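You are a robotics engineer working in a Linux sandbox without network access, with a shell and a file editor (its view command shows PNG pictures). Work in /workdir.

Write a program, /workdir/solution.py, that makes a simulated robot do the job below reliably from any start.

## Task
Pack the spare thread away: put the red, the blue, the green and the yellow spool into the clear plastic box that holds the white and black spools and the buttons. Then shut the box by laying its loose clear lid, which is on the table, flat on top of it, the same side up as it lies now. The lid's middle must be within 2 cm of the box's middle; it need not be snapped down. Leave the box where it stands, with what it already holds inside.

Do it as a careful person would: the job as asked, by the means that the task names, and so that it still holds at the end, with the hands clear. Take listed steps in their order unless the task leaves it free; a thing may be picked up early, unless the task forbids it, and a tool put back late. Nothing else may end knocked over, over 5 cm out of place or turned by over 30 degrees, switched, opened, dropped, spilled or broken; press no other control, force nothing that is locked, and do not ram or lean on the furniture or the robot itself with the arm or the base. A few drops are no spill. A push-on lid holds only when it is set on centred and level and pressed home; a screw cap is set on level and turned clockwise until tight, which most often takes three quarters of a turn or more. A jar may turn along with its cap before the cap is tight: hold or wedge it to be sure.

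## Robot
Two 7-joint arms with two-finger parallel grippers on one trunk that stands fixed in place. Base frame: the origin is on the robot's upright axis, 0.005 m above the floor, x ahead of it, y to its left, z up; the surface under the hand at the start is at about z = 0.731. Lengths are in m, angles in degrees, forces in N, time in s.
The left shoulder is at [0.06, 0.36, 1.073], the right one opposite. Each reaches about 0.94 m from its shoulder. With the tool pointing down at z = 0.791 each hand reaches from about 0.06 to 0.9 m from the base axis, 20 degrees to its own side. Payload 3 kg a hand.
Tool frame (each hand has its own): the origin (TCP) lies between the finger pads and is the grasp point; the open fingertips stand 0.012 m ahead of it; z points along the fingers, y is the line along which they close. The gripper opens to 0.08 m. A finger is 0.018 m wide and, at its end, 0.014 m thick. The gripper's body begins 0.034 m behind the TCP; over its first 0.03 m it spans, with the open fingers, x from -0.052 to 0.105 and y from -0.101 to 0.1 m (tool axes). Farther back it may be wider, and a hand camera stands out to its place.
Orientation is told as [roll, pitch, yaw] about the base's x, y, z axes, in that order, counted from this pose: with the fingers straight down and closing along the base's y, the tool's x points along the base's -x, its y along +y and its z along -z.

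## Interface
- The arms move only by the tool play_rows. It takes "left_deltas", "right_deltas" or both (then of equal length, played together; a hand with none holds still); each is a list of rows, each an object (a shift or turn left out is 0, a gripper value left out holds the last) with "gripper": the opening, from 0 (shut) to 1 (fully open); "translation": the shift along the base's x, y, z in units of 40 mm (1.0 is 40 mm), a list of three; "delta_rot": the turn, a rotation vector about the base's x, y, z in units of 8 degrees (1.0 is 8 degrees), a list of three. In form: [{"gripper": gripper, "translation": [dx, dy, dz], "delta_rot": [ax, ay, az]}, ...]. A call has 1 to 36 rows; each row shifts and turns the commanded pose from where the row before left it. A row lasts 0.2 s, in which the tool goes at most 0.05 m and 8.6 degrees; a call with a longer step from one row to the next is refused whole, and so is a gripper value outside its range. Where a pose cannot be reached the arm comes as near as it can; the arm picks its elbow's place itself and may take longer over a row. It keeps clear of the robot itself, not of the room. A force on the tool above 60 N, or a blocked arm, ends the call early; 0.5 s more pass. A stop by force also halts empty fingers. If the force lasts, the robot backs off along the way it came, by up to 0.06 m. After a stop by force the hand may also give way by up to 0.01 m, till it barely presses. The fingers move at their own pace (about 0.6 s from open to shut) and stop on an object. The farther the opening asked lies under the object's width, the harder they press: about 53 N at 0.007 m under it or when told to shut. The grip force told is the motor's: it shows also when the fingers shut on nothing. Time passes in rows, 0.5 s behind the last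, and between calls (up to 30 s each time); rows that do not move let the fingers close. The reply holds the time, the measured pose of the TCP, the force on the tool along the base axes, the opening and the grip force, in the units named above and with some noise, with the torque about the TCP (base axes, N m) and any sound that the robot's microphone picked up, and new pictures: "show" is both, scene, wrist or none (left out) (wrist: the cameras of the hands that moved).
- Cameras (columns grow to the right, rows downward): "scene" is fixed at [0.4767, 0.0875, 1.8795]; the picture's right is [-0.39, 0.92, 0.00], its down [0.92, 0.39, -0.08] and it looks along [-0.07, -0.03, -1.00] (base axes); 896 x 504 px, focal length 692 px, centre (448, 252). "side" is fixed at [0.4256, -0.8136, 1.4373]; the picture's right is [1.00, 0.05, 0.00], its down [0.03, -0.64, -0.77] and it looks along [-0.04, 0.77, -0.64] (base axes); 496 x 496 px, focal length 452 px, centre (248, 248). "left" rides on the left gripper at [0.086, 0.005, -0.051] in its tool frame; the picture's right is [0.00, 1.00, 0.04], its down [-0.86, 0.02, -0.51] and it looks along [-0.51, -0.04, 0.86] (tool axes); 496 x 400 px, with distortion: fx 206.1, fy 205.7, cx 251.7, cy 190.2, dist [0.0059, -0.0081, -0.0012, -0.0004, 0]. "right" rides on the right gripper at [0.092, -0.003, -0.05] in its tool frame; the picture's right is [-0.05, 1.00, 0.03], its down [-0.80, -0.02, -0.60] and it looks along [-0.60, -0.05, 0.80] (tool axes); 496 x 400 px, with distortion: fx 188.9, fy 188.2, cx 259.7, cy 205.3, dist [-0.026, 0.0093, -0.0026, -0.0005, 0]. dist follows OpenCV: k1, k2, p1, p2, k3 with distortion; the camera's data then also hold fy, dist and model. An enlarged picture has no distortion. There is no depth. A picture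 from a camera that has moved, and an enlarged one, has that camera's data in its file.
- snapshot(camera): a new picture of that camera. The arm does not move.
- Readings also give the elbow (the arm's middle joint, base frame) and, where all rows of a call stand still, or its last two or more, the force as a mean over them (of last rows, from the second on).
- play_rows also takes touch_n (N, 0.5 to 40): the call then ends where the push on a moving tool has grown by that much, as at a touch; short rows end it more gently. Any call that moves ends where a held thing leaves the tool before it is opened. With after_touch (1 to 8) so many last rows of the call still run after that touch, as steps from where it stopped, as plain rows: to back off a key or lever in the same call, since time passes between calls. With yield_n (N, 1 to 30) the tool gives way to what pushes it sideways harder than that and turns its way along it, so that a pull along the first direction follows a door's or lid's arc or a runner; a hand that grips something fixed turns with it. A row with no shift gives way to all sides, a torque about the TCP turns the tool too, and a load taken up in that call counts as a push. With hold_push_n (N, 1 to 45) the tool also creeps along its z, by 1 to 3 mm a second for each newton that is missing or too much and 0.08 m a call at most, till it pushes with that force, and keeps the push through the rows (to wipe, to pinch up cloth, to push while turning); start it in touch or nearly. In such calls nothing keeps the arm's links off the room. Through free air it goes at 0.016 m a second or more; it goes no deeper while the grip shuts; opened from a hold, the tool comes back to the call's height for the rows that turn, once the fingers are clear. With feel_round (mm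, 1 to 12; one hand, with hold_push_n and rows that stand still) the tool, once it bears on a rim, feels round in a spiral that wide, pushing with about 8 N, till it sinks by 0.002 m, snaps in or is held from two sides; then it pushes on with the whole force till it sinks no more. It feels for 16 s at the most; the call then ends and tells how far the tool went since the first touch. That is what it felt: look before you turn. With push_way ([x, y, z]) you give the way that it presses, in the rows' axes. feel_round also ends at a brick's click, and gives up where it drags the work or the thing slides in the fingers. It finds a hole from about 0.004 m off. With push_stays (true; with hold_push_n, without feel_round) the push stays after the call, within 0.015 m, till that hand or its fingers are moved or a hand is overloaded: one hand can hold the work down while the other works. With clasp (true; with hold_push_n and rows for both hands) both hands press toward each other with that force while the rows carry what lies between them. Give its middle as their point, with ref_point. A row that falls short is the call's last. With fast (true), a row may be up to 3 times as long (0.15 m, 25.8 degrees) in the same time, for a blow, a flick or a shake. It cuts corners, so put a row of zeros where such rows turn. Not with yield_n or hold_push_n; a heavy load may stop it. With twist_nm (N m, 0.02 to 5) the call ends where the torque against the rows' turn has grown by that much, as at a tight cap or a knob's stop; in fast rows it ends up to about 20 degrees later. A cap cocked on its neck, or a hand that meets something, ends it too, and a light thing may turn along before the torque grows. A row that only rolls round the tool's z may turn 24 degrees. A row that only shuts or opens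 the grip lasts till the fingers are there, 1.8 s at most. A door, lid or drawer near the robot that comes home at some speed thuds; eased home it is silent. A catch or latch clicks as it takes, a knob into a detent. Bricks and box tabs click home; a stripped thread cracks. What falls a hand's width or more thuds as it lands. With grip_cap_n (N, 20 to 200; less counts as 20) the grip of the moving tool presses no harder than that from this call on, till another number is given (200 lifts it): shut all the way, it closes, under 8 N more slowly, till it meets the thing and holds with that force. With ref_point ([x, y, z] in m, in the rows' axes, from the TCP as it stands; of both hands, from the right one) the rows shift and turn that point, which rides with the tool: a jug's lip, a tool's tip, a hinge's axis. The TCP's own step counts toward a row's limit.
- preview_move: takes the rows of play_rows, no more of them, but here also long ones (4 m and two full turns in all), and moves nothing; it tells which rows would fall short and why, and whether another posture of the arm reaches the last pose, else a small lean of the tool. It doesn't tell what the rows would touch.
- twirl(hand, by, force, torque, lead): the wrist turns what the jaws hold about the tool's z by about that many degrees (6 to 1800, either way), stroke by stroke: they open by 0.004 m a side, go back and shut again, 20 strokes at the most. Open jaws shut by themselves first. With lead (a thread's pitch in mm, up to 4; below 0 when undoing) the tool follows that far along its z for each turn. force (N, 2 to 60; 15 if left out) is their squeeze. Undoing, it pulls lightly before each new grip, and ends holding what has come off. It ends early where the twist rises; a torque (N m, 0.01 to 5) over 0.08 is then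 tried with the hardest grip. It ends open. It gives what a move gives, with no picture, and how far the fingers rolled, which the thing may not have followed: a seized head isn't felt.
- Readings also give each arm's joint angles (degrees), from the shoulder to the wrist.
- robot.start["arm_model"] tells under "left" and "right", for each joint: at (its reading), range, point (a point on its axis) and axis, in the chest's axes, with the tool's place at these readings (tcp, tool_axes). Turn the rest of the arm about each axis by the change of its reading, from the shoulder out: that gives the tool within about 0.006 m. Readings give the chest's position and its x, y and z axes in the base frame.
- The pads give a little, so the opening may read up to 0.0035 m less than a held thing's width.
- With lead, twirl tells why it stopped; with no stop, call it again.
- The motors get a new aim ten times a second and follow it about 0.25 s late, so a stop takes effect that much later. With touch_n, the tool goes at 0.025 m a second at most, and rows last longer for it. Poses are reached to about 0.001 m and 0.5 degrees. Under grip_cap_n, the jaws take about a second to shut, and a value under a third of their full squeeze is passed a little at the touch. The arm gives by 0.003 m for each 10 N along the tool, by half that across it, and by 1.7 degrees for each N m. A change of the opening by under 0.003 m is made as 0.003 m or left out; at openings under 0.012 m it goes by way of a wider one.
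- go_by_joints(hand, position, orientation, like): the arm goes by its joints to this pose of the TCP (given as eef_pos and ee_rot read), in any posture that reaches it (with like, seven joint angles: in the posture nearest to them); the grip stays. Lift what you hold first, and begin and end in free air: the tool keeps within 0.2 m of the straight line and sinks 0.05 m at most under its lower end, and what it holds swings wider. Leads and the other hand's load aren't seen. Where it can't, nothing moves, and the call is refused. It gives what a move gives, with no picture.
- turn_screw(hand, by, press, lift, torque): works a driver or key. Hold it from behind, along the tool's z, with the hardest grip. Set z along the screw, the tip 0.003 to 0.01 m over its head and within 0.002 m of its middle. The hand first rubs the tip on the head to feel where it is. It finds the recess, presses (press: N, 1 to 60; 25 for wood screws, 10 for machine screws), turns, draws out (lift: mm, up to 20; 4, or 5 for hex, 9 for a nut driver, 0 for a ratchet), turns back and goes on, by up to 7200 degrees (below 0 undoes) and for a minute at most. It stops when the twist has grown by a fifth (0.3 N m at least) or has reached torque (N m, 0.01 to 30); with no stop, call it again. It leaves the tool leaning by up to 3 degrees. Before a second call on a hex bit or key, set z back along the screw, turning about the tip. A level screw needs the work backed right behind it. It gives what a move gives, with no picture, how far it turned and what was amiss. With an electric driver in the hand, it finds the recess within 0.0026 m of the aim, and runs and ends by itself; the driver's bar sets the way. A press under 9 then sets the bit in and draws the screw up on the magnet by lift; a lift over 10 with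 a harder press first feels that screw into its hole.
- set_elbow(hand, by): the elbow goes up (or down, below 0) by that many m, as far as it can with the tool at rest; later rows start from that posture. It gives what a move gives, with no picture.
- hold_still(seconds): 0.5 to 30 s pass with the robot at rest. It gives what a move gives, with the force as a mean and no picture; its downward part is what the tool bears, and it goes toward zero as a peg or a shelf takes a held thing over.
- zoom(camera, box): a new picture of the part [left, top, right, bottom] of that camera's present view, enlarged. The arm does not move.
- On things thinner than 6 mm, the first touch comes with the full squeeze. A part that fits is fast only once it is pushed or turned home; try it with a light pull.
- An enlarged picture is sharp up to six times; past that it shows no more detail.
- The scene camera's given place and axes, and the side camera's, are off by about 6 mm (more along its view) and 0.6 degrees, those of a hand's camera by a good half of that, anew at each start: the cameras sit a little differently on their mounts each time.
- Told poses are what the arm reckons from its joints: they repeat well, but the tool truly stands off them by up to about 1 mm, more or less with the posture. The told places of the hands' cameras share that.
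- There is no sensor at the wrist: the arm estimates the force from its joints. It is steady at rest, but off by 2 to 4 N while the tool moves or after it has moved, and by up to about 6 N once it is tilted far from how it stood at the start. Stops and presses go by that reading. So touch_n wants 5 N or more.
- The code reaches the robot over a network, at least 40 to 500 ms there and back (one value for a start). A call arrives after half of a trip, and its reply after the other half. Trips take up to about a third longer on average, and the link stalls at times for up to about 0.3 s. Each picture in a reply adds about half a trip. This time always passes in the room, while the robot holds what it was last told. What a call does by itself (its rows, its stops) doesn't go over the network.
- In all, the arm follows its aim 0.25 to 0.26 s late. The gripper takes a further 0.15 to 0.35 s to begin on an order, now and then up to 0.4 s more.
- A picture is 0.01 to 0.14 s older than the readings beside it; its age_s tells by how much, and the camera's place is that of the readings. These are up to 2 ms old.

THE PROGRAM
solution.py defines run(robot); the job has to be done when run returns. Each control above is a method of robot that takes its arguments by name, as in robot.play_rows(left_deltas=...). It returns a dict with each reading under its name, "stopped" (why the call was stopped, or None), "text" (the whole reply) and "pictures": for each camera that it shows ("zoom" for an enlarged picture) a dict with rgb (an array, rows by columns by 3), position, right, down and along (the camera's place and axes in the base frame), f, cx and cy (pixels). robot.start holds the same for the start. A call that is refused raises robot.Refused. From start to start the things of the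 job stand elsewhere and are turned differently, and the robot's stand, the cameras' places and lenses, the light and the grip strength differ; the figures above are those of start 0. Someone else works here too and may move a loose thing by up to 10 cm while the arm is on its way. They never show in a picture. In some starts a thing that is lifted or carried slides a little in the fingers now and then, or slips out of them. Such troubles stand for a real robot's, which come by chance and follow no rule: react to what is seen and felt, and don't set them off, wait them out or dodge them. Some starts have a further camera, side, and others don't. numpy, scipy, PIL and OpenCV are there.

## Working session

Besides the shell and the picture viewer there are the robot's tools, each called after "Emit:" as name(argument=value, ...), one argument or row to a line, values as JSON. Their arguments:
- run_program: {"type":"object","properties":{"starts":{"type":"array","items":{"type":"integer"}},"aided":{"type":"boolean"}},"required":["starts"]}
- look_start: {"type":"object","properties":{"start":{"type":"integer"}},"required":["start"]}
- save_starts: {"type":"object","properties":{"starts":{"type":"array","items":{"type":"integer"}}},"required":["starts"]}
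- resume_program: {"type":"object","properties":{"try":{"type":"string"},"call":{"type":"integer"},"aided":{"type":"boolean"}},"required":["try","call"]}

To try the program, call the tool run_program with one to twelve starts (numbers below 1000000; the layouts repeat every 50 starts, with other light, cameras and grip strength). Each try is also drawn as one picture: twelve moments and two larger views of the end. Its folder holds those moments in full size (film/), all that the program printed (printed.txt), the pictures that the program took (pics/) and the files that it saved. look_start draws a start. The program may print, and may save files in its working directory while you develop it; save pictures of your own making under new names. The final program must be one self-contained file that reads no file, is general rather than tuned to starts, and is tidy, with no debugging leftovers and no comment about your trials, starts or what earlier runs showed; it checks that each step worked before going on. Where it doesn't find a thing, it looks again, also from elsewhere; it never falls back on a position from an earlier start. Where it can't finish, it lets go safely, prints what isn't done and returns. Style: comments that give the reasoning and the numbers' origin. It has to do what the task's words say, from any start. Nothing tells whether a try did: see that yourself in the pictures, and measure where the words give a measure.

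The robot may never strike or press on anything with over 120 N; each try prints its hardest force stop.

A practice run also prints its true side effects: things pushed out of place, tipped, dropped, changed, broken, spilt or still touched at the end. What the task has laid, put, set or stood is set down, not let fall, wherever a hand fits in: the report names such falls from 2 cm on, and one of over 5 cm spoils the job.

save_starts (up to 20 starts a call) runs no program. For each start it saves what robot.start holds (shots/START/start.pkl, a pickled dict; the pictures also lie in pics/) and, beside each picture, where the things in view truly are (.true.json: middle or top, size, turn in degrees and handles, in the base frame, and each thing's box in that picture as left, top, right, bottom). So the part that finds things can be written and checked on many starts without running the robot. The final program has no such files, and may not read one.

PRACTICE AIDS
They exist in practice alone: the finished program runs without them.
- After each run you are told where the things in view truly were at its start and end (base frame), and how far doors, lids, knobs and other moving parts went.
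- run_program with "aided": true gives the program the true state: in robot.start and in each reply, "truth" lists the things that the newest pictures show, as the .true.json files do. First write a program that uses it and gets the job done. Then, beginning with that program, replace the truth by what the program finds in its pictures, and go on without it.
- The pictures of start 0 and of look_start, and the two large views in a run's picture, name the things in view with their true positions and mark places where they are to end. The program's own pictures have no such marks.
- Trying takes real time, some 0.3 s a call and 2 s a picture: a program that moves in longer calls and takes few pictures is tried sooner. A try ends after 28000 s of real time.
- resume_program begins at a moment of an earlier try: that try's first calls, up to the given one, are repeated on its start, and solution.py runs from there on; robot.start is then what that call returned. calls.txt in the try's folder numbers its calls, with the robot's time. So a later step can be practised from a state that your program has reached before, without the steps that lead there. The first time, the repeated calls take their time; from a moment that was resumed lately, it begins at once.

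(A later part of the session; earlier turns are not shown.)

```bash
cd /workdir; cat src/c_colour.py src/d_clear.py
```

```text
# ------------------------------------------------------------------ colour

def tint(rgb):
    """Colour without brightness: (red against green, yellow against blue) of the logarithms."""
    r, g, b = np.moveaxis(np.log(rgb + 8), -1, 0)
    return np.stack([(r - g) / 2 ** 0.5, (r + g - 2 * b) / 6 ** 0.5], -1)


def wood_colour(pixels):
    """The table top's colour: brighter than the floor, and yellower than the white arms or anything clear."""
    pixels = pixels.reshape(-1, 3)[::5]
    pixels = pixels[pixels.mean(-1) >= 0.55 * np.percentile(pixels.mean(-1), 80)]
    yellow = tint(pixels)[:, 1]
    low, high = np.percentile(yellow, [55, 85])
    return np.median(pixels[(yellow >= low) & (yellow <= high)], 0)


def saturation(rgb, wood):
    """How much of the wood's tint a pixel has: 1 for bare wood, 0 for grey."""
    return tint(rgb) @ tint(wood) / length(tint(wood)) ** 2


def is_wood(rgb, wood, palest, hue_slack):
    """Wood has one hue however it is lit. Clear plastic makes it paler and adds a little of the room's colour."""
    share = saturation(rgb, wood)
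    off_hue = length(tint(rgb) - share[..., None] * tint(wood))
    return (off_hue < hue_slack) & (share > palest) & (share < 1.7) & (rgb.mean(-1) > 0.5 * wood.mean())


# ------------------------------------------------- the clear box and its lid

class Slab:
    """An upright rounded rectangle: the box or the lid. `yaw` is the direction of its long sides."""

    def __init__(self, shape, centre, yaw, size, foot):
        self.shape, self.centre, self.yaw, self.size, self.foot = shape, np.array(centre, float), yaw, size, foot
        self.half = size * np.array([0.5, 0.5 * shape.width])
        self.top = foot + size * shape.height

    def moved(self, centre, yaw=None, foot=None):
        return Slab(self.shape, centre, self.yaw if yaw is None else yaw, self.size,
                    self.foot if foot is None else foot)

    def distance(self, xy):
        """From the outline; below 0 inside."""
        return rectangle_distance(xy, self.centre, self.yaw, self.half)

    def side(self, k, share, eye):
        """Points (`share` from -1 to 1) on the straight part of side k's silhouette as seen from `eye`,
        the outward normal, and whether that silhouette is the upper edge rather than the foot."""
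        normal = turn2(self.yaw + 90 * k)[:, 0]
        out, across = self.half[k % 2], self.half[1 - k % 2] - CORNER * self.size
        inset = self.shape.taper * self.size
        upper = (eye[:2] - self.centre) @ normal - out < inset * (eye[2] - self.top) / (self.top - self.foot)
        xy = self.centre + normal * (out if upper else out - inset) + np.outer(share * across, [-normal[1], normal[0]])
        return at_height(xy, self.top - 0.001 if upper else self.foot + 0.001), at_height(normal, 0.0), upper


def rectangle_distance(xy, centre, yaw, half):
    over = np.abs((np.asarray(xy) - centre) @ turn2(yaw)) - half
    return length(np.maximum(over, 0)) + np.minimum(over.max(-1), 0)


def paling(view, grid, z):
    """In the plane at height z: the slope with which the wood's tint fades, where wood shows, and the brightness."""
    rgb, covered = view.from_above(grid, z)
    wood = wood_colour(rgb[covered] if covered.any() else rgb)
    veiled = is_wood(smooth(rgb, 0.7), wood, 0.2, 0.14) & covered
    slope = np.stack(np.gradient(np.log(np.clip(saturation(smooth(rgb, 1.2), wood), 0.2, 2))), -1)
    # The plastic takes 20 to 40 % of the tint away over about three cells; steeper edges count no more.
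    slope *= (ndimage.binary_erosion(veiled, iterations=2) / np.maximum(length(slope), 0.05))[..., None]
    return slope, veiled, rgb.mean(-1)


def outline_match(slope, cell, half, yaw):
    """For each place, the mean outward slope along the straight parts of a rectangle round it."""
    r = int(length(half) / cell) + 1
    kernel = np.zeros((2 * r + 1, 2 * r + 1, 2), np.float32)
    for k, count in enumerate((40, 60, 40, 60)):
        normal, along = turn2(yaw + 90 * k).T
        points = half[k % 2] * normal + np.outer(np.linspace(-0.83, 0.83, count) * half[1 - k % 2], along)
        np.add.at(kernel, tuple(np.round(points / cell).astype(int).T + r), normal / 200)
    return sum(cv2.filter2D(slope[..., i], -1, kernel[..., i], borderType=cv2.BORDER_CONSTANT) for i in (0, 1))


def clear_candidates(views, grid, shape, sizes, foot):
    """Slabs along whose outline the wood turns paler, as (slab, dark area inside it), the likeliest first.
    The box has two outlines, its rim and its floor; matching both keeps one from being taken for the other."""
    best, choice = np.zeros(grid.xy.shape[:2]), np.zeros(grid.xy.shape)
    for size in sizes:
        model = Slab(shape, (0, 0), 0, size, foot)
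        levels = [(model.top, model.half)] + [(foot, model.half - shape.taper * size)] * (shape is BOX)
        outlines = [(np.mean([paling(view, grid, z)[0] for view in views], 0), half) for z, half in levels]
        for yaw in range(0, 180, 4):
            score = np.mean([outline_match(slope, grid.cell, half, yaw) for slope, half in outlines], 0)
            choice[score > best] = yaw, size
            best = np.maximum(best, score)
    _, veiled, grey = paling(views[0], grid, model.top)
    found = []
    for _ in range(5):
        peak = np.unravel_index(best.argmax(), best.shape)
        if best[peak] < 0.2:
            break
        slab = Slab(shape, grid.xy[peak], *choice[peak], foot)
        inside = slab.distance(grid.xy) < -0.035
        dark = (grey[inside] < 0.55 * np.median(grey[inside])).sum() * grid.cell ** 2
        found.append((best[peak] * min(1, veiled[inside].mean() / 0.6), slab, dark))  # wood must show through
        best[length(grid.xy - slab.centre) < 0.1] = 0
    return [entry[1:] for entry in sorted(found, key=lambda entry: -entry[0])]


def edge_near(view, points, normal, slack):
    """The straight edge of a clear sheet within `slack` of a row of points: its ends, and its strength (0 to 1)."""
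    step = 0.0005
    offsets = np.arange(-slack - 0.004, slack + 0.004 + step / 2, step)
    pixels = view.pixel(points[:, None] + offsets[:, None] * normal).astype(np.float32)
    shown = view.shows(pixels).all(1)
    if shown.mean() < 0.3:
        return None, 0.0
    points = points[shown]
    rgb = np.log(cv2.remap(view.rgb, pixels[shown], None, cv2.INTER_LINEAR) + 8)
    # The plastic's grey veil adds more blue than red on wood, and more of everything on the dark floor.
    veil = ndimage.gaussian_filter(rgb[..., 2] - 0.6 * rgb[..., 0], (2, 1.6), order=(0, 1))
    fall = np.tanh(-veil / 0.02).astype(np.float32)
    share = np.linspace(-1, 1, len(points))
    rows, columns = np.indices(fall.shape, np.float32)
    leans = np.arange(-0.6 * slack, 0.6 * slack, step / 2)
    lines = np.array([cv2.remap(fall, columns + np.float32(lean / step * share)[:, None], rows, cv2.INTER_LINEAR).mean(0)
                      for lean in leans])
    i, j = np.unravel_index(lines[:, 8:-8].argmax(), lines[:, 8:-8].shape)
    offset = offsets[j + 8] + step * np.clip(vertex(*lines[i, j + 7:j + 10]), -1, 1)
    return points[[0, -1]] + np.outer([offset - leans[i], offset + leans[i]], normal), float(lines[i, j + 8])


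def fit_slab(slab, views, doubt, free_size=False):
    """Fit a slab to its edges in the views. Gives it and the mean strength of the edges that lie where they belong."""
    for slack in (doubt, 0.004, 0.003):
        edges = []
        for view in views:
            for k in range(4):
                points, normal, upper = slab.side(k, np.linspace(-1, 1, 120), view.place)
                ends, strength = edge_near(view, points, normal, slack)
                if strength > 0.2:
                    # The box's foot is rounded, so its silhouette there is only a hint.
                    edges.append((view, k, view.pixel(ends), strength, 1 if upper or slab.shape is LID else 0.2))

        def varied(x):
            return Slab(slab.shape, slab.centre + x[:2], slab.yaw + 500 * x[2], slab.size + x[3] * free_size, slab.foot)

        def misses(trial):
            result = []
            for view, k, pixels, _, _ in edges:
                (point,), normal, _ = trial.side(k, np.zeros(1), view.place)
                result.append((view.on_plane(pixels, point[2]) - point[:2]) @ normal[:2])
            return np.reshape(result, (-1, 2))

        weight = np.array([edge[3] * edge[4] for edge in edges])[:, None]
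        slab = varied(least_squares(lambda x: np.r_[(misses(varied(x)) * weight).ravel(), 0.01 * x] * 1000,
                                    np.zeros(4), loss="soft_l1", f_scale=0.4, x_scale=0.001).x)
    return slab, sum(edge[3] for edge, miss in zip(edges, misses(slab)) if np.abs(miss).max() < 0.0025) / 4 / len(views)


def clear_thing_near(guess, views, sizes):
    """The box or the lid as close views show it near a guess, or None."""
    grid = Grid(guess.centre, 0.19, 0.003)
    fits = [fit_slab(slab, views, 0.006, free_size=len(sizes) > 1)
            for size in sizes for slab, _ in clear_candidates(views, grid, guess.shape, [size], guess.foot)
            if length(slab.centre - guess.centre) < 0.04]
    slab, strength = max(fits, key=lambda fit: fit[1], default=(None, 0))
    return slab if strength > CLEAR_EDGE else None
```

```bash
cd /workdir; cat src/e_spools.py src/f_arms.py
```

```text
# ------------------------------------------------------------------ spools

# `axis` is the direction in which a spool lies, or None when it stands. White and black have the colour None.
Spool = namedtuple("Spool", "colour xy axis")


def colour_masks(rgb, wood):
    """Where each thread's colour shows. The wood's known tint takes the camera's colour cast out."""
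    true = tint(rgb) - tint(wood) + WOOD_TINT
    hue = np.degrees(np.arctan2(true[..., 1], true[..., 0]))
    return {name: ((hue - first) % 360 < span) & (length(true) > least) for name, (first, span, least) in THREADS.items()}


def standing_spools(view, grid, top, radius):
    """Even discs with a dark hole in the middle, in the plane of the spools' tops."""
    rgb, covered = view.from_above(grid, top)
    if covered.mean() < 0.02:
        return []
    rgb = smooth(rgb, 0.8)
    logs = np.moveaxis(np.log(rgb + 8), -1, 0)
    grey = logs.max(0)
    masks = colour_masks(rgb, wood_colour(rgb[covered]))
    pit = smooth(grey, 5) - smooth(grey, 2)
    found = []
    for xy in grid.xy[(pit > 0.08) & (pit == ndimage.maximum_filter(pit, 9)) & ndimage.minimum_filter(covered, 19)]:
        patch = Grid(xy, 0.4 * radius, 0.0005).xy
        shade = grid.read(grey, patch)
        xy = patch[shade <= (shade.min() + np.percentile(shade, 80)) / 2].mean(0)
        hole, face = xy + 0.12 * radius * ring(6), xy + 0.6 * radius * ring(16)
        depth = grid.read(grey, face).min() - grid.read(grey, hole).max() - 0.5 * np.ptp(grid.read(grey, face))
        if depth < 0.2:
            continue
        # Behind a spool's top its colour ends. Round a knot in the wood or a chip on a board it goes on.
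        behind = xy + 1.4 * radius * ring(24)[ring(24) @ (xy - view.place[:2]) >= 0]
        step = np.max([np.abs(grid.read(log, behind) - grid.read(log, face).mean()) for log in logs], 0)
        # Seen aslant the top pales, but then the side shows, between the top and the foot.
        foot = view.on_plane(view.pixel(at_height(xy, top - 4 * radius)), top)
        parts = [face] + [foot + 0.4 * radius * ring(16)] * bool(length(foot - xy) > 2.2 * radius)
        colour = next((name for part in parts for name, mask in masks.items() if grid.read(mask, part).mean() > 0.6), None)
        # The white top can merge with a glare, but its hole is far darker than a knot.
        if grid.read(masks[colour], behind).mean() < 0.35 if colour else np.median(step) > 0.14 or depth > 0.7:
            found.append(Spool(colour, xy, None))
    return found


def lying_spools(view, grid, table, radius):
    """Patches of a thread's colour with a spool's outline: twice as long as wide. Tool handles are thinner."""
    rgb, covered = view.from_above(grid, table + radius)
    if covered.mean() < 0.02:
        return []
    around = Grid((0, 0), 3 * radius, grid.cell).xy
    angles, kernels = range(0, 180, 5), []
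    for angle in angles:
        distance = rectangle_distance(around, 0, angle, [2 * radius, radius]) / radius
        inside = (distance < -0.1) * np.abs(around @ turn2(angle)[:, 1])  # most weight on the flanks
        outside = (distance > 0.05) & (distance < 0.6)
        kernels.append(inside / inside.sum() - outside / outside.sum())
    found = []
    for name, mask in colour_masks(rgb, wood_colour(rgb[covered])).items():
        match = np.array([cv2.filter2D(mask.astype(np.float32), -1, kernel) for kernel in kernels])
        best = match.max(0) * ndimage.minimum_filter(covered, len(around))
        while best.max() > 0.62:
            i, j = np.unravel_index(best.argmax(), best.shape)
            found.append(Spool(name, grid.xy[i, j], angles[match[:, i, j].argmax()]))
            best[length(grid.xy - grid.xy[i, j]) < 3 * radius] = 0
    return found


def spools_in(view, centre, reach, table, height):
    """The spools within `reach` of a place. Seen aslant, a standing spool has a lying one's outline too."""
    standing = standing_spools(view, Grid(centre, reach, 0.001), table + height, SPOOL_RADIUS * height)
    lying = lying_spools(view, Grid(centre, reach, 0.002), table, SPOOL_RADIUS * height)
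    return standing + [spool for spool in lying if not near(spool, standing, height)]


def near(spool, others, within):
    """Those of the others that have its colour and are at its place."""
    return [other for other in others if other.colour == spool.colour and length(other.xy - spool.xy) < within]


def same_lie(a, b):
    """Whether two sightings agree well enough for a grip planned on one to suit the other."""
    if a.axis is None or b.axis is None:
        return a.axis is b.axis and length(a.xy - b.xy) < 0.007
    return abs((a.axis - b.axis + 90) % 180 - 90) <= 15 and length(a.xy - b.xy) < 0.009


def meeting_height(views, first, second, z):
    """The height, near z, at which two views' rays to the same spools' holes meet."""
    levels = z + np.linspace(-0.005, 0.005, 21)
    found = []
    for pair in [(a, b) for a in first for b in near(a, second, 0.005) if a.axis is None and b.axis is None]:
        a, b = (np.array([view.on_plane(view.pixel(at_height(spool.xy, z)), level) for level in levels])
                for view, spool in zip(views, pair))
        found.append(levels[length(a - b).argmin()])
    return np.median(found or [z])


def floor_litter(views, box):
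    """The points of the box's floor that no view shows bare. Glare and shadows move with the camera; buttons don't."""
    grid = Grid(box.centre, 0.14, 0.002)
    litter = box.distance(grid.xy) < -0.014
    for view in views:
        rgb = smooth(view.from_above(grid, box.foot + BOX_FLOOR)[0], 0.7)
        bare = cv2.medianBlur(rgb.astype(np.uint8), 25).astype(np.float32)  # over 5 cm; a button is 2 cm across
        litter &= np.abs(np.log((rgb + 8) / (bare + 8))).max(-1) + length(tint(rgb) - tint(bare)) > 0.16
    return grid.xy[ndimage.binary_opening(litter, iterations=2)]


# -------------------------------------------------------------------- arms

Pose = namedtuple("Pose", "place axes")


class Trouble(Exception):
    """A step didn't work. The job looks again and makes a new attempt."""


def shifted(pose, by):
    return Pose(pose.place + by, pose.axes)


def at_level(pose, z):
    return Pose(at_height(pose.place, z), pose.axes)


def posture(hand, pose):
    """The distance from shoulder to wrist and the last joint's angle that a pose takes.
    By the arm model the wrist is 0.207 m behind the TCP and 0.088 m beside the tool's axis."""
    x, y, z = (pose.place - SHOULDER[hand]) @ pose.axes
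    return np.hypot(z - 0.207, np.hypot(x, y) - 0.088), (SIDE[hand] * np.degrees(np.arctan2(-y, -x)) + 225) % 360 - 225


def strain(hand, pose):
    """How far a pose is out of easy reach, in metres; a degree counts as a millimetre. By the arm model
    the wrist gets 0.21 to 0.72 m from the shoulder, and the last joint turns 164 degrees either side of -45."""
    stretch, roll = posture(hand, pose)
    return max(0, 0.23 - stretch, stretch - 0.69) + max(0, abs(roll + 45) - 140) / 1000


def awkwardness(hand, pose):
    """From 0 in the middle of the arm's range to about 1 at its ends."""
    stretch, roll = posture(hand, pose)
    return ((stretch - 0.47) / 0.23) ** 2 + ((roll + 45) / 140) ** 2


class Arms:
    """Moves and pictures. Rows count from the commanded pose, so that pose is kept here as `aim`."""

    def __init__(self, robot):
        self.robot, self.state = robot, robot.start
        self.aim = {hand: self.pose(hand) for hand in HANDS}
        self.start_pose = dict(self.aim)
        self.mounts = {camera: np.zeros(6) for camera in ("scene",) + HANDS}
        self.free_air = 0.0  # the level above which the hands meet nothing; set once the table is known

    def pose(self, hand):
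        return Pose(np.array(self.state[hand + "_eef_pos"]), turn("xyz", self.state[hand + "_ee_rot"]) @ DOWN)

    def force(self, hand):
        return np.array(self.state[hand + "_force"])

    def gap(self, hand):
        return self.state[hand + "_finger_gap"]

    def rest(self):
        self.state = self.robot.hold_still(seconds=0.5)

    def fingers(self, hand, opening):
        self.state = self.robot.play_rows(**{hand + "_deltas": [{"gripper": float(min(1, opening / OPEN))}]},
                                          grip_cap_n=GRIP_FORCE)

    def play(self, goals, step, angle, **options):
        """Go straight to the goals by at most `step` metres and `angle` degrees a row. Tells whether it got there."""
        ways = {hand: (goal.place - self.aim[hand].place,
                       Rotation.from_matrix(goal.axes @ self.aim[hand].axes.T).as_rotvec(degrees=True))
                for hand, goal in goals.items()}
        count = 1 + int(max(max(length(shift) / step, length(spin) / angle) for shift, spin in ways.values()))
        rows = {hand + "_deltas": {"translation": (shift / count / 0.04).tolist(), "delta_rot": (spin / count / 8).tolist()}
                for hand, (shift, spin) in ways.items()}
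        for done in range(0, count, 36):
            self.state = self.robot.play_rows(**{key: [row] * min(36, count - done) for key, row in rows.items()}, **options)
            short = "out of reach" in self.state["text"]
            if self.state["stopped"] or short:
                self.aim.update({hand: self.pose(hand) for hand in goals})
                if short:
                    raise Trouble("a pose was out of reach")
                return False
        self.aim.update(goals)
        return True

    def move(self, goals, step=0.03, angle=7):
        if not self.play(goals, step, angle):
            raise Trouble(f"a move was stopped: {self.state['stopped']}")

    def feel(self, hand, goal):
        """Creep toward the goal. Tells whether it touched something; 6 N is just over the force estimate's error."""
        return not self.play({hand: goal}, 0.0025, 2, touch_n=6)

    def rise(self, *hands):
        low = {hand: at_level(self.aim[hand], self.free_air) for hand in hands
               if self.aim[hand].place[2] < self.free_air - 0.01}
        if low:
            self.move(low)

    def fly(self, hand, goal):
        """Up, across and down. Going by joints puts the elbow up again, from where long rows let it drift."""
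        if length(goal.place - self.aim[hand].place) < 0.001 and np.allclose(goal.axes, self.aim[hand].axes):
            return
        self.rise(hand)
        above = at_level(goal, max(goal.place[2], self.free_air))
        x, y, _ = above.place - SHOULDER[hand]
        elbow_up = [-SIDE[hand] * np.degrees(np.arctan2(y, x)), 10, 0, 130, 0, 45, posture(hand, above)[1]]
        self.state = self.robot.go_by_joints(
            hand=hand, position=above.place.tolist(), like=[float(angle) for angle in elbow_up],
            orientation=Rotation.from_matrix(above.axes @ DOWN).as_euler("xyz", degrees=True).tolist())
        self.aim[hand] = self.pose(hand) if self.state["stopped"] else above
        if self.state["stopped"]:
            raise Trouble(f"a move was stopped: {self.state['stopped']}")
        if above.place[2] > goal.place[2]:
            self.move({hand: goal})

    def park(self, *hands):
        """Beside the trunk: out of the scene camera's way and the other arm's."""
        self.rise(*hands)
        for hand in hands:
            self.fly(hand, Pose(np.array([0.22, SIDE[hand] * 0.68, 1.15]), DOWN))

    def look(self, camera, centre=None, radius=None):
        """A new picture, enlarged round a level circle if one is given. Zoom's pictures have no distortion."""
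        first = self.robot.start["pictures"][camera]
        size = np.array(first["rgb"].shape[1::-1])
        box = np.r_[0, 0, size]
        if camera in HANDS:
            self.rest()  # a picture is a little older than the pose told with it
        if centre is not None:
            circle = centre + at_height(radius * ring(16), 0.0)
            if camera in HANDS:  # the camera's data are those of the start, so carry the circle back there
                now, then = self.pose(camera), self.start_pose[camera]
                circle = (circle - now.place) @ now.axes @ then.axes.T + then.place
            pixels = View(first, self.mounts[camera]).pixel(circle)
            box = np.r_[np.clip(pixels.min(0), 0, size - 40), np.clip(pixels.max(0), 40, size)]
        return View(self.robot.zoom(camera=camera, box=[int(v) for v in box])["pictures"]["zoom"], self.mounts[camera])


def viewing_pose(target, height, yaw, pitch):
    """The hand's pose that aims its camera at a target from `height` above. The camera sits at
    (0.09, 0, -0.05) on the tool; the fingers leave its view free round a line 18 degrees in from the tool's z."""
    axes = tool_axes(yaw, pitch)
    camera = target + turn("z", yaw) @ [-height * np.tan(np.radians(18 - pitch)), 0, height]
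    return Pose(camera - axes @ [0.09, 0, -0.05], axes)
```

```bash
cd /workdir; cat src/g_plan.py
```

```text
# ---------------------------------------------------------------- planning

# The underside of the gripper's body and of its camera, in the tool frame, from the robot's description.
BODY_POINTS = np.array([(x, y, -0.034) for x in np.linspace(-0.05, 0.05, 5) for y in np.linspace(-0.1, 0.1, 11)]
                       + [(x, y, z) for x, z in ((0.08, -0.034), (0.105, -0.034), (0.125, -0.06)) for y in (-0.03, 0, 0.03)])


def finger_points(opening):
    """The fingers' outline in the tool frame: 14 mm thick at the tips and twice that at the body."""
    return np.array([(x, side * (opening / 2 + share * thick), z)
                     for z, thick in ((0.012, 0.014), (-0.007, 0.019), (-0.034, 0.028))
                     for x in (-0.01, 0.01) for side in (-1, 1) for share in (0, 0.5, 1)])


def edge_pose(lid, k, out, lean=8):
    """Both open fingertips `out` from side k of the lid, at half its thickness, with the camera outward.
    Leaning out a little, the fingers meet the lid with their very tips."""
    direction = lid.yaw + 90 * k
    axes = tool_axes(direction + 180, -lean)
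    contact = at_height(lid.centre + turn2(direction)[:, 0] * (lid.half[k % 2] + out), lid.foot + 0.004)
    return Pose(contact - axes @ [-0.009, 0, 0.012], axes)


def clasp_poses(lid, out):
    """The lid is wider than a gripper opens, so it is carried between the two hands, by its short sides."""
    return {"left": edge_pose(lid, 0, out), "right": edge_pose(lid, 2, out)}


class Room:
    """What is known of the table and the things on it, and where the hands fit among them."""

    def __init__(self):
        self.table = self.box = self.spool_height = None
        self.inside, self.outside = [], []  # spools
        self.litter = np.zeros((0, 2))  # points of the box's floor that aren't bare

    def missing(self):
        return [colour for colour in THREADS if not any(spool.colour == colour for spool in self.inside)]

    def from_spool(self, spool, xy):
        radius = SPOOL_RADIUS * self.spool_height
        if spool.axis is None:
            return length(xy - spool.xy) - radius
        return rectangle_distance(xy, spool.xy, spool.axis, [self.spool_height / 2, radius])

    def clearance(self, pose, opening, spools=()):
        """The hand's distance from box, spools and table. Heights are the better known, so they count threefold."""
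        points = np.r_[BODY_POINTS, finger_points(opening)] @ pose.axes.T + pose.place
        xy, z = points[:, :2], points[:, 2]
        gaps = [np.maximum(self.box.distance(xy), 3 * (z - self.box.top)), 3 * (z[:len(BODY_POINTS)] - self.table)]
        gaps += [np.maximum(self.from_spool(spool, xy), 3 * (z - self.table - self.spool_height)) for spool in spools]
        return min(gap.min() for gap in gaps)

    def grips(self, spool):
        """The ways to take a spool, as (pose, width). The gripper's body doesn't fit into the box,
        so a spool is taken high up: then it reaches the floor before the body reaches the rim."""
        radius = SPOOL_RADIUS * self.spool_height
        if spool.axis is None:
            levels = np.maximum(self.box.top - np.array([0.035, 0.030]), self.table + self.spool_height - 0.012)
            return [(Pose(at_height(spool.xy, z), tool_axes(yaw)), 2 * radius) for z in levels for yaw in range(0, 360, 5)]
        turns = [(tool_axes(spool.axis + 90 * k, pitch), k % 2) for k in range(4) for pitch in (0, 20, 35)]
        return [(Pose(at_height(spool.xy, self.table + radius) - 0.006 * axes[:, 2], axes),
                 self.spool_height if by_ends else 2 * radius) for axes, by_ends in turns]

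    def best_grip(self, spool):
        """(hand, pose, width): room counts first, up to 12 mm; then an upright, deep and narrow grip in easy reach."""
        others = [other for other in self.outside if other.colour != spool.colour]

        def merit(hand, pose, width):
            beyond = posture(hand, Pose(at_height(self.box.centre, self.box.top), DOWN))[0] - 0.62
            return (min(self.clearance(pose, width + 0.022, others), 0.012) - strain(hand, pose) - max(beyond, 0)
                    - 0.002 * awkwardness(hand, pose) - 0.2 * pose.place[2] - 0.05 * width - 0.02 * pose.axes[2, 2])

        return max(((hand, *grip) for hand in HANDS for grip in self.grips(spool)), key=lambda choice: merit(*choice))

    def best_spot(self, hand, grip, radius, opening):
        """The pose that sets a held spool down in the box with the most room round it and the opening fingers."""
        spots = Grid(self.box.centre, 0.13, 0.003).xy.reshape(-1, 2)
        spots = spots[self.box.distance(spots) < -radius]
        # The walls lean in and are rounded at the floor, which takes 12 mm all round.
        own = np.min([-self.box.distance(spots) - 0.012] + [self.from_spool(s, spots) for s in self.inside], 0) - radius
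        bare = length(spots[:, None] - self.litter).min(1, initial=1) - radius  # the fingers pass over buttons
        choices = []
        for degrees in range(-150, 151, 10):
            pose = Pose(at_height(self.box.centre, grip.place[2] + BOX_FLOOR), turn("z", degrees) @ grip.axes)
            if abs(posture(hand, pose)[1] - posture(hand, grip)[1]) > 140:
                continue  # the way there would cross the last joint's stop
            points = finger_points(opening)
            xy, tips = spots[:, None] + (points @ tool_axes(yaw_of(pose)).T)[:, :2], points[:, 2] > -0.01
            room = np.min([own, -self.box.distance(xy).max(1) - 0.004]
                          + [self.from_spool(spool, xy[:, tips]).min(1) for spool in self.inside if spool.axis is None], 0)
            merit = (3 * np.minimum(room, 0.008) + np.minimum(room, bare + 0.003)  # knocking things matters most
                     - 3 * strain(hand, pose) - 0.002 * awkwardness(hand, pose) - 1e-5 * abs(degrees))
            choices.append((merit.max(), Pose(at_height(spots[merit.argmax()], pose.place[2]), tool_axes(yaw_of(pose)))))
        return max(choices, key=lambda choice: choice[0])[1]

    def fault(self, hand, pose):
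        """By how much an open hand lacks room or reach there, or on its way down past the shoulder's level."""
        passing = at_level(pose, max(pose.place[2], SHOULDER[hand][2] - 0.207))
        return max(0.006 - self.clearance(pose, OPEN), 0) + max(strain(hand, pose), strain(hand, passing))

    def clasp_fault(self, lid):
        return sum(self.fault(hand, pose) for hand, pose in clasp_poses(lid, 0.014).items())

    def best_push(self, lid):
        """The first push, as (hand, from, to), of the shortest slide to a place where both hands get at the lid.
        None where no slide helps. Sideways the lid only goes away from the robot, as the table ends on its side."""
        def pushes(k, distance):
            starts = [(hand, edge_pose(lid, k, 0.016, lean)) for hand in HANDS for lean in (8, -35)]
            way = -at_height(turn2(lid.yaw + 90 * k)[:, 0], 0.0) * (distance + 0.016)
            return [(self.fault(hand, pose) + self.fault(hand, shifted(pose, way)) + 1e-4 * awkwardness(hand, pose),
                     (hand, pose, shifted(pose, way))) for hand, pose in starts]

        choices = [(20 * self.clasp_fault(lid), None)]
        away = np.sign(turn2(lid.yaw)[0, 1])
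        for slide in [np.array([u, away * v]) / 100 for u in range(-16, 21) for v in range(7) if u or v]:
            cost = 20 * self.clasp_fault(lid.moved(lid.centre + turn2(lid.yaw) @ slide)) + np.abs(slide) @ [1, 3]
            for axis in np.flatnonzero(slide):
                choices += [(cost + 0.03 * np.count_nonzero(slide) + 20 * fault, push)
                            for fault, push in pushes(axis + 2 * (slide[axis] > 0), abs(slide[axis]))]
        return min(choices, key=lambda choice: choice[0])[1]

    def lid_path(self, lid):
        """Twelve stations from over the lid's place to over the box. The lid may turn either way,
        and the way bows out from the robot as far as the right arm needs to pass its own shoulder."""
        def path(degrees, bow):
            return [lid.moved(lid.centre + t * (self.box.centre - lid.centre) + [bow * np.sin(np.pi * t ** 0.6), 0],
                              lid.yaw + t * degrees, self.box.top + 0.02) for t in np.linspace(0, 1, 12)]

        def cost(degrees, bow):
            strains = [strain(hand, pose) for at in path(degrees, bow) for hand, pose in clasp_poses(at, 0).items()]
            return 10 * sum(strains) + abs(bow - max(0.45 - lid.centre[0], 0)) + abs(degrees - 25) / 1000

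        least = (self.box.yaw - lid.yaw) % 180
        return path(*min(((degrees, bow) for degrees in (least, least - 180) for bow in np.arange(0, 0.17, 0.02)),
                         key=lambda choice: cost(*choice)))


def yaw_of(pose):
    return np.degrees(np.arctan2(-pose.axes[0, 1], pose.axes[1, 1]))
```

```bash
cd /workdir; cat src/h_job.py
```

```text
# --------------------------------------------------------------------- job

class Job:
    def __init__(self, robot):
        self.arms, self.room = Arms(robot), Room()
        self.tried = []  # spools as they were seen before each attempt to take one

    # ------------------------------------------------------------- looking

    def survey(self):
        """Find the table's height and the cameras' mounting errors from the wood's grain."""
        arms = self.arms
        arms.park(*HANDS)
        places = {hand: np.array([0.52, 0.31 * SIDE[hand]]) for hand in HANDS}
        scene, guesses = arms.look("scene"), []
        for hand in HANDS:  # from the height at which the hands park, as the table's isn't known yet
            arms.fly(hand, viewing_pose(at_height(places[hand], 0.8), 0.4, 0, 25))
            guesses.append(rough_table_height(scene, arms.look(hand), places[hand]))
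        z = max(guesses, key=lambda guess: guess[1])[0]
        if not 0.62 < z < 0.92:
            raise Trouble("the table top wasn't made out")
        arms.free_air = z + 0.2
        arms.park(*HANDS)
        tiles = [arms.look("scene", np.array([0.52, y, z]), 0.2) for y in (0.36, 0, -0.36)]
        pairs, owners = [], []
        for hand, own_tiles in zip(HANDS, (tiles[:2], tiles[1:])):
            # Turning the hand between pictures tells a mount's error from an error in the height.
            for yaw, pitch in ((0, 25), (50, 0), (-60, 20), (-125, 0)):
                arms.fly(hand, viewing_pose(at_height(places[hand], z), 0.33, SIDE[hand] * yaw, pitch))
                view = arms.look(hand)
                pairs += [(view, tile, places[hand]) for tile in own_tiles]
            arms.park(hand)
        self.room.table, agreeing = calibrate(pairs, arms.mounts, z)
        if np.reshape(agreeing, (2, -1)).sum(1).min() < 40:
            for mount in arms.mounts.values():
                mount[:] = 0
            raise Trouble("the cameras don't agree on the table top")

    def overhead_views(self, hand, target, height, radius, offsets=(-0.045, 0.045)):
        """Pictures from straight above a place. Two that are a little apart have their glare in different spots."""
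        self.arms.park(OTHER[hand])
        poses = [Pose(target + height * UP - axes @ [0.09, 0, -0.05], axes) for axes in (tool_axes(yaw, 30) for yaw in range(0, 360, 15))]
        pose = min(poses, key=lambda pose: awkwardness(hand, pose))
        views = []
        for offset in offsets:
            self.arms.fly(hand, shifted(pose, offset * pose.axes[:, 1]))
            views.append(self.arms.look(hand, target, radius))
        return views

    def lookouts(self, enlarged):
        """Views of the table as (view, middle, reach): the scene camera's first, then the hands'."""
        places = [np.array([0.52, y, self.room.table]) for y in (0.36, 0, -0.36)]
        for place in places if enlarged else places[1:2]:
            self.arms.park(*HANDS)
            yield (self.arms.look("scene", place, 0.25), place, 0.3) if enlarged else (self.arms.look("scene"), place, (0.34, 0.75))
        for y in (0.4, 0.13, -0.13, -0.4):
            place = np.array([0.5, y, self.room.table])
            yield self.overhead_views("left" if y > 0 else "right", place, 0.42, 0.3, [0])[0], place, 0.33

    def inspect_box(self, guess):
        """Measure the box and what it holds from above. Tells whether it is there, with spools in it."""
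        room = self.room
        views = self.overhead_views("left", at_height(guess.centre, guess.top), 0.28, 0.17)
        box = clear_thing_near(guess, views, BOX_LENGTHS)
        if box is None:
            return False
        floor, height = room.table + BOX_FLOOR, room.spool_height or SPOOL_HEIGHT * box.size
        first, second = ([spool for spool in spools_in(view, box.centre, 0.16, floor, height) if box.distance(spool.xy) < -0.01]
                         for view in views)
        inside = first + [spool for spool in second if not near(spool, first, 0.015)]
        if not inside:
            return False
        if room.spool_height is None:
            height = meeting_height(views, first, second, floor + height) - floor
        room.box, room.inside, room.spool_height, room.litter = box, inside, height, floor_litter(views, box)
        return True

    def find_box(self):
        for view, middle, reach in self.lookouts(enlarged=False):
            found = clear_candidates([view], Grid(middle, reach, 0.003), BOX, BOX_LENGTHS, self.room.table)
            # The black spool alone darkens 4 square centimetres; the empty lid has nothing dark in it.
            if any(self.inspect_box(slab) for slab, dark in found[:3] if dark > 2e-4):
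                return
        raise Trouble("the box wasn't found")

    def note_spools(self, view, middle, reach):
        """Bring the list of spools that are still to be packed up to date, newest first. Gives those seen."""
        room = self.room
        seen = [spool for spool in spools_in(view, middle, reach, room.table, room.spool_height)
                if spool.colour in room.missing() and room.box.distance(spool.xy) > 0]
        room.outside = seen + [spool for spool in room.outside if not near(spool, seen, 0.03)]
        return seen

    def next_spool(self):
        """A spool to pack. What merely looks like one fails the close look and so goes to the back of the queue."""
        def queue():
            return sorted(self.room.outside, key=lambda spool: (len(near(spool, self.tried, 0.02)), spool.axis is not None))

        def fresh():
            return {spool.colour for spool in queue() if len(near(spool, self.tried, 0.02)) < 2}

        if not any(spool.axis is None for spool in self.room.outside):
            for count, lookout in enumerate(self.lookouts(enlarged=True)):
                self.note_spools(*lookout)
                if count >= 1 and fresh():
                    break
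        if not self.room.outside:
            raise Trouble("no spool was found")
        return queue()[0]

    # -------------------------------------------------------------- spools

    def reach_for(self, spool):
        """Bring open fingers to just over a spool, looking twice on the way down, as it may have been moved."""
        arms, room = self.arms, self.room
        for _ in range(4):
            hand, grip, width = room.best_grip(spool)
            arms.park(OTHER[hand])
            arms.fly(hand, shifted(grip, 0.1 * UP))
            arms.fingers(hand, width + 0.022)
            for above in (0.1, 0.04):
                arms.move({hand: shifted(grip, above * UP)}, step=0.02)
                middle = at_height(spool.xy, room.table + room.spool_height / 2)
                seen = near(spool, self.note_spools(arms.look(hand, middle, 0.075), middle, 0.13), 0.13)
                if not seen:
                    raise Trouble(f"the {spool.colour} spool isn't where it was seen")
                before, spool = spool, min(seen, key=lambda other: length(other.xy - middle[:2]))
                if not same_lie(before, spool):
                    break
                grip = shifted(grip, at_height(spool.xy - before.xy, 0.0))
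            else:
                arms.move({hand: shifted(grip, 0.035 * UP)})
                return spool, hand, grip, width
        raise Trouble(f"the {spool.colour} spool doesn't stay in place")

    def set_down(self, hand, pose):
        """Lower a spool till it stands. It may have slid down in the fingers, so the last 25 mm are felt."""
        arms = self.arms
        arms.move({hand: shifted(pose, 0.025 * UP)}, step=0.015)
        for _ in range(2):  # an early stop may be the force estimate's noise
            if arms.pose(hand).place[2] > pose.place[2] + 0.003:
                arms.feel(hand, shifted(pose, -0.004 * UP))
        arms.fingers(hand, arms.gap(hand) + 0.010)
        arms.move({hand: shifted(arms.aim[hand], 0.04 * UP)}, step=0.008)

    def box_in_place(self, view):
        """Whether a spool that stood in the box shows where it stood; if so, nobody has moved the box."""
        room = self.room
        seen = standing_spools(view, Grid(room.box.centre, 0.13, 0.001), room.table + BOX_FLOOR + room.spool_height,
                               SPOOL_RADIUS * room.spool_height)
        return any(near(spool, room.inside, 0.007) for spool in seen)

    def pack(self, spool):
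        arms, room = self.arms, self.room
        self.tried.append(spool)
        spool, hand, grip, width = self.reach_for(spool)
        radius = room.spool_height * (SPOOL_RADIUS if spool.axis is None else 0.53)
        spot = room.best_spot(hand, grip, radius, width + 0.010)
        for _ in range(2):
            if not arms.feel(hand, grip):
                break
        if arms.pose(hand).place[2] > grip.place[2] + 0.005:
            raise Trouble(f"the fingers met something on their way to the {spool.colour} spool")
        arms.fingers(hand, 0)
        carry = grip.place[2] + room.box.top - room.table + 0.02  # the spool's foot 2 cm over the rim
        try:
            if abs(arms.gap(hand) - width) > 0.007:
                raise Trouble(f"the grip missed the {spool.colour} spool")
            arms.move({hand: at_level(grip, carry)}, step=0.02)
            arms.move({hand: at_level(spot, carry)})
            self.box_in_place(arms.look(hand, at_height(room.box.centre, room.box.top - 0.03), 0.13))
            if arms.gap(hand) < width / 2:
                raise Trouble(f"the {spool.colour} spool slipped out")
            self.set_down(hand, spot)
        except Trouble:
            if arms.gap(hand) > width / 2:  # still held: back to where it came from
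                arms.move({hand: at_level(arms.aim[hand], carry)})
                arms.move({hand: at_level(grip, carry)})
                self.set_down(hand, grip)
            raise

    def pack_spools(self):
        room = self.room
        room.outside = []
        self.find_box()
        while room.missing():
            missing = len(room.missing())
            spool = self.next_spool()
            self.pack(spool)
            if not self.inspect_box(room.box) or len(room.missing()) >= missing:
                raise Trouble(f"the {spool.colour} spool doesn't show in the box")
            room.outside = [other for other in room.outside if other.colour in room.missing()]

    # ----------------------------------------------------------------- lid

    def find_lid(self):
        room, sizes = self.room, [LID_TO_BOX * self.room.box.size]
        for view, middle, reach in self.lookouts(enlarged=False):
            found = clear_candidates([view], Grid(middle, reach, 0.003), LID, sizes, room.table)
            for guess in [slab for slab, _ in found if room.box.distance(slab.centre) > 0.04][:2]:
                hand = "left" if guess.centre[1] > 0 else "right"
                lid = clear_thing_near(guess, self.overhead_views(hand, at_height(guess.centre, guess.top), 0.3, 0.18), sizes)
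                if lid:
                    return lid.moved(lid.centre, lid.yaw % 180)
        raise Trouble("the lid wasn't found")

    def touch_table(self, hand, pose):
        """Feel for the table beside the thin lid. Gives the shift that puts the fingertips a millimetre over it."""
        arms = self.arms
        for _ in range(2):
            arms.feel(hand, shifted(pose, -0.007 * UP))
            above = arms.pose(hand).place[2] - pose.place[2]
            if above < 0.003:
                arms.move({hand: shifted(pose, (above + 0.0015) * UP)})
                return (above + 0.0015) * UP
        raise Trouble("a finger came down on the lid or on something else")

    def push_lid(self, hand, start, end):
        arms = self.arms
        arms.park(OTHER[hand])
        arms.fingers(hand, OPEN)
        arms.fly(hand, shifted(start, 0.025 * UP))
        level = self.touch_table(hand, start)
        arms.move({hand: shifted(end, level)}, step=0.006)
        arms.move({hand: shifted(end, level + 0.012 * (start.place - end.place) / length(start.place - end.place))})

    def squeeze(self, lid, idle):
        """The force with which the hands press the lid between them."""
        push = {hand: (self.arms.force(hand) - idle[hand])[:2] @ turn2(lid.yaw)[:, 0] for hand in HANDS}
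        return (push["left"] - push["right"]) / 2

    def lay_lid(self, lid):
        arms, room = self.arms, self.room
        for hand, pose in reversed(clasp_poses(lid, 0.014).items()):
            arms.fingers(hand, OPEN)
            arms.fly(hand, shifted(pose, 0.16 * UP))
        lid, sides = fit_slab(lid, [arms.look(hand, at_height(lid.centre, lid.top), 0.15) for hand in HANDS], 0.006)
        if sides < 3:
            raise Trouble("the lid isn't where it was seen")
        beside = clasp_poses(lid, 0.014)
        arms.move({hand: shifted(pose, 0.02 * UP) for hand, pose in beside.items()}, step=0.02)
        level = {hand: self.touch_table(hand, pose) for hand, pose in beside.items()}
        idle = {hand: arms.force(hand) for hand in HANDS}

        def hold(at, out, step):
            arms.move({hand: shifted(pose, level[hand]) for hand, pose in clasp_poses(at, out).items()}, step, 1.5)

        for out in (-0.004, -0.0055, -0.007, -0.0085):
            hold(lid, out, 0.002)
            if self.squeeze(lid, idle) > 12:
                break
        else:
            hold(lid, 0.014, 0.004)
            raise Trouble("the lid isn't between the hands")
        for at in room.lid_path(lid):
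            hold(at, out, 0.006)
            if self.squeeze(at, idle) < 5:
                raise Trouble("the lid slipped out")
        at = at.moved(at.centre, foot=room.box.top - 0.002)
        hold(at, out, 0.002)
        hold(at, 0.016, 0.002)

    def close_box(self):
        for _ in range(4):
            lid = self.find_lid()
            push = self.room.best_push(lid) if self.room.clasp_fault(lid) > 0.002 else None
            if push is None:
                break
            self.push_lid(*push)
        else:
            raise Trouble("the lid couldn't be slid to where both hands get at it")
        self.lay_lid(lid)
        self.arms.rise(*HANDS)
        self.overhead_views("left", at_height(self.room.box.centre, self.room.box.top), 0.28, 0.18)


def run(robot):
    job = Job(robot)

    def attempt(step, times):
        for _ in range(times):
            try:
                step()
                return True
            except (Trouble, robot.Refused) as trouble:
                print("Looking again:", trouble)
        return False

    if not (attempt(job.survey, 3) and attempt(job.pack_spools, 10)):
        print(f"Not done: these spools aren't in the box: {', '.join(job.room.missing())}. The box is still open.")
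    elif not attempt(job.close_box, 5):
        print("Not done: the spools are in the box, but the lid isn't on it.")
    attempt(lambda: job.arms.park(*HANDS), 2)
```

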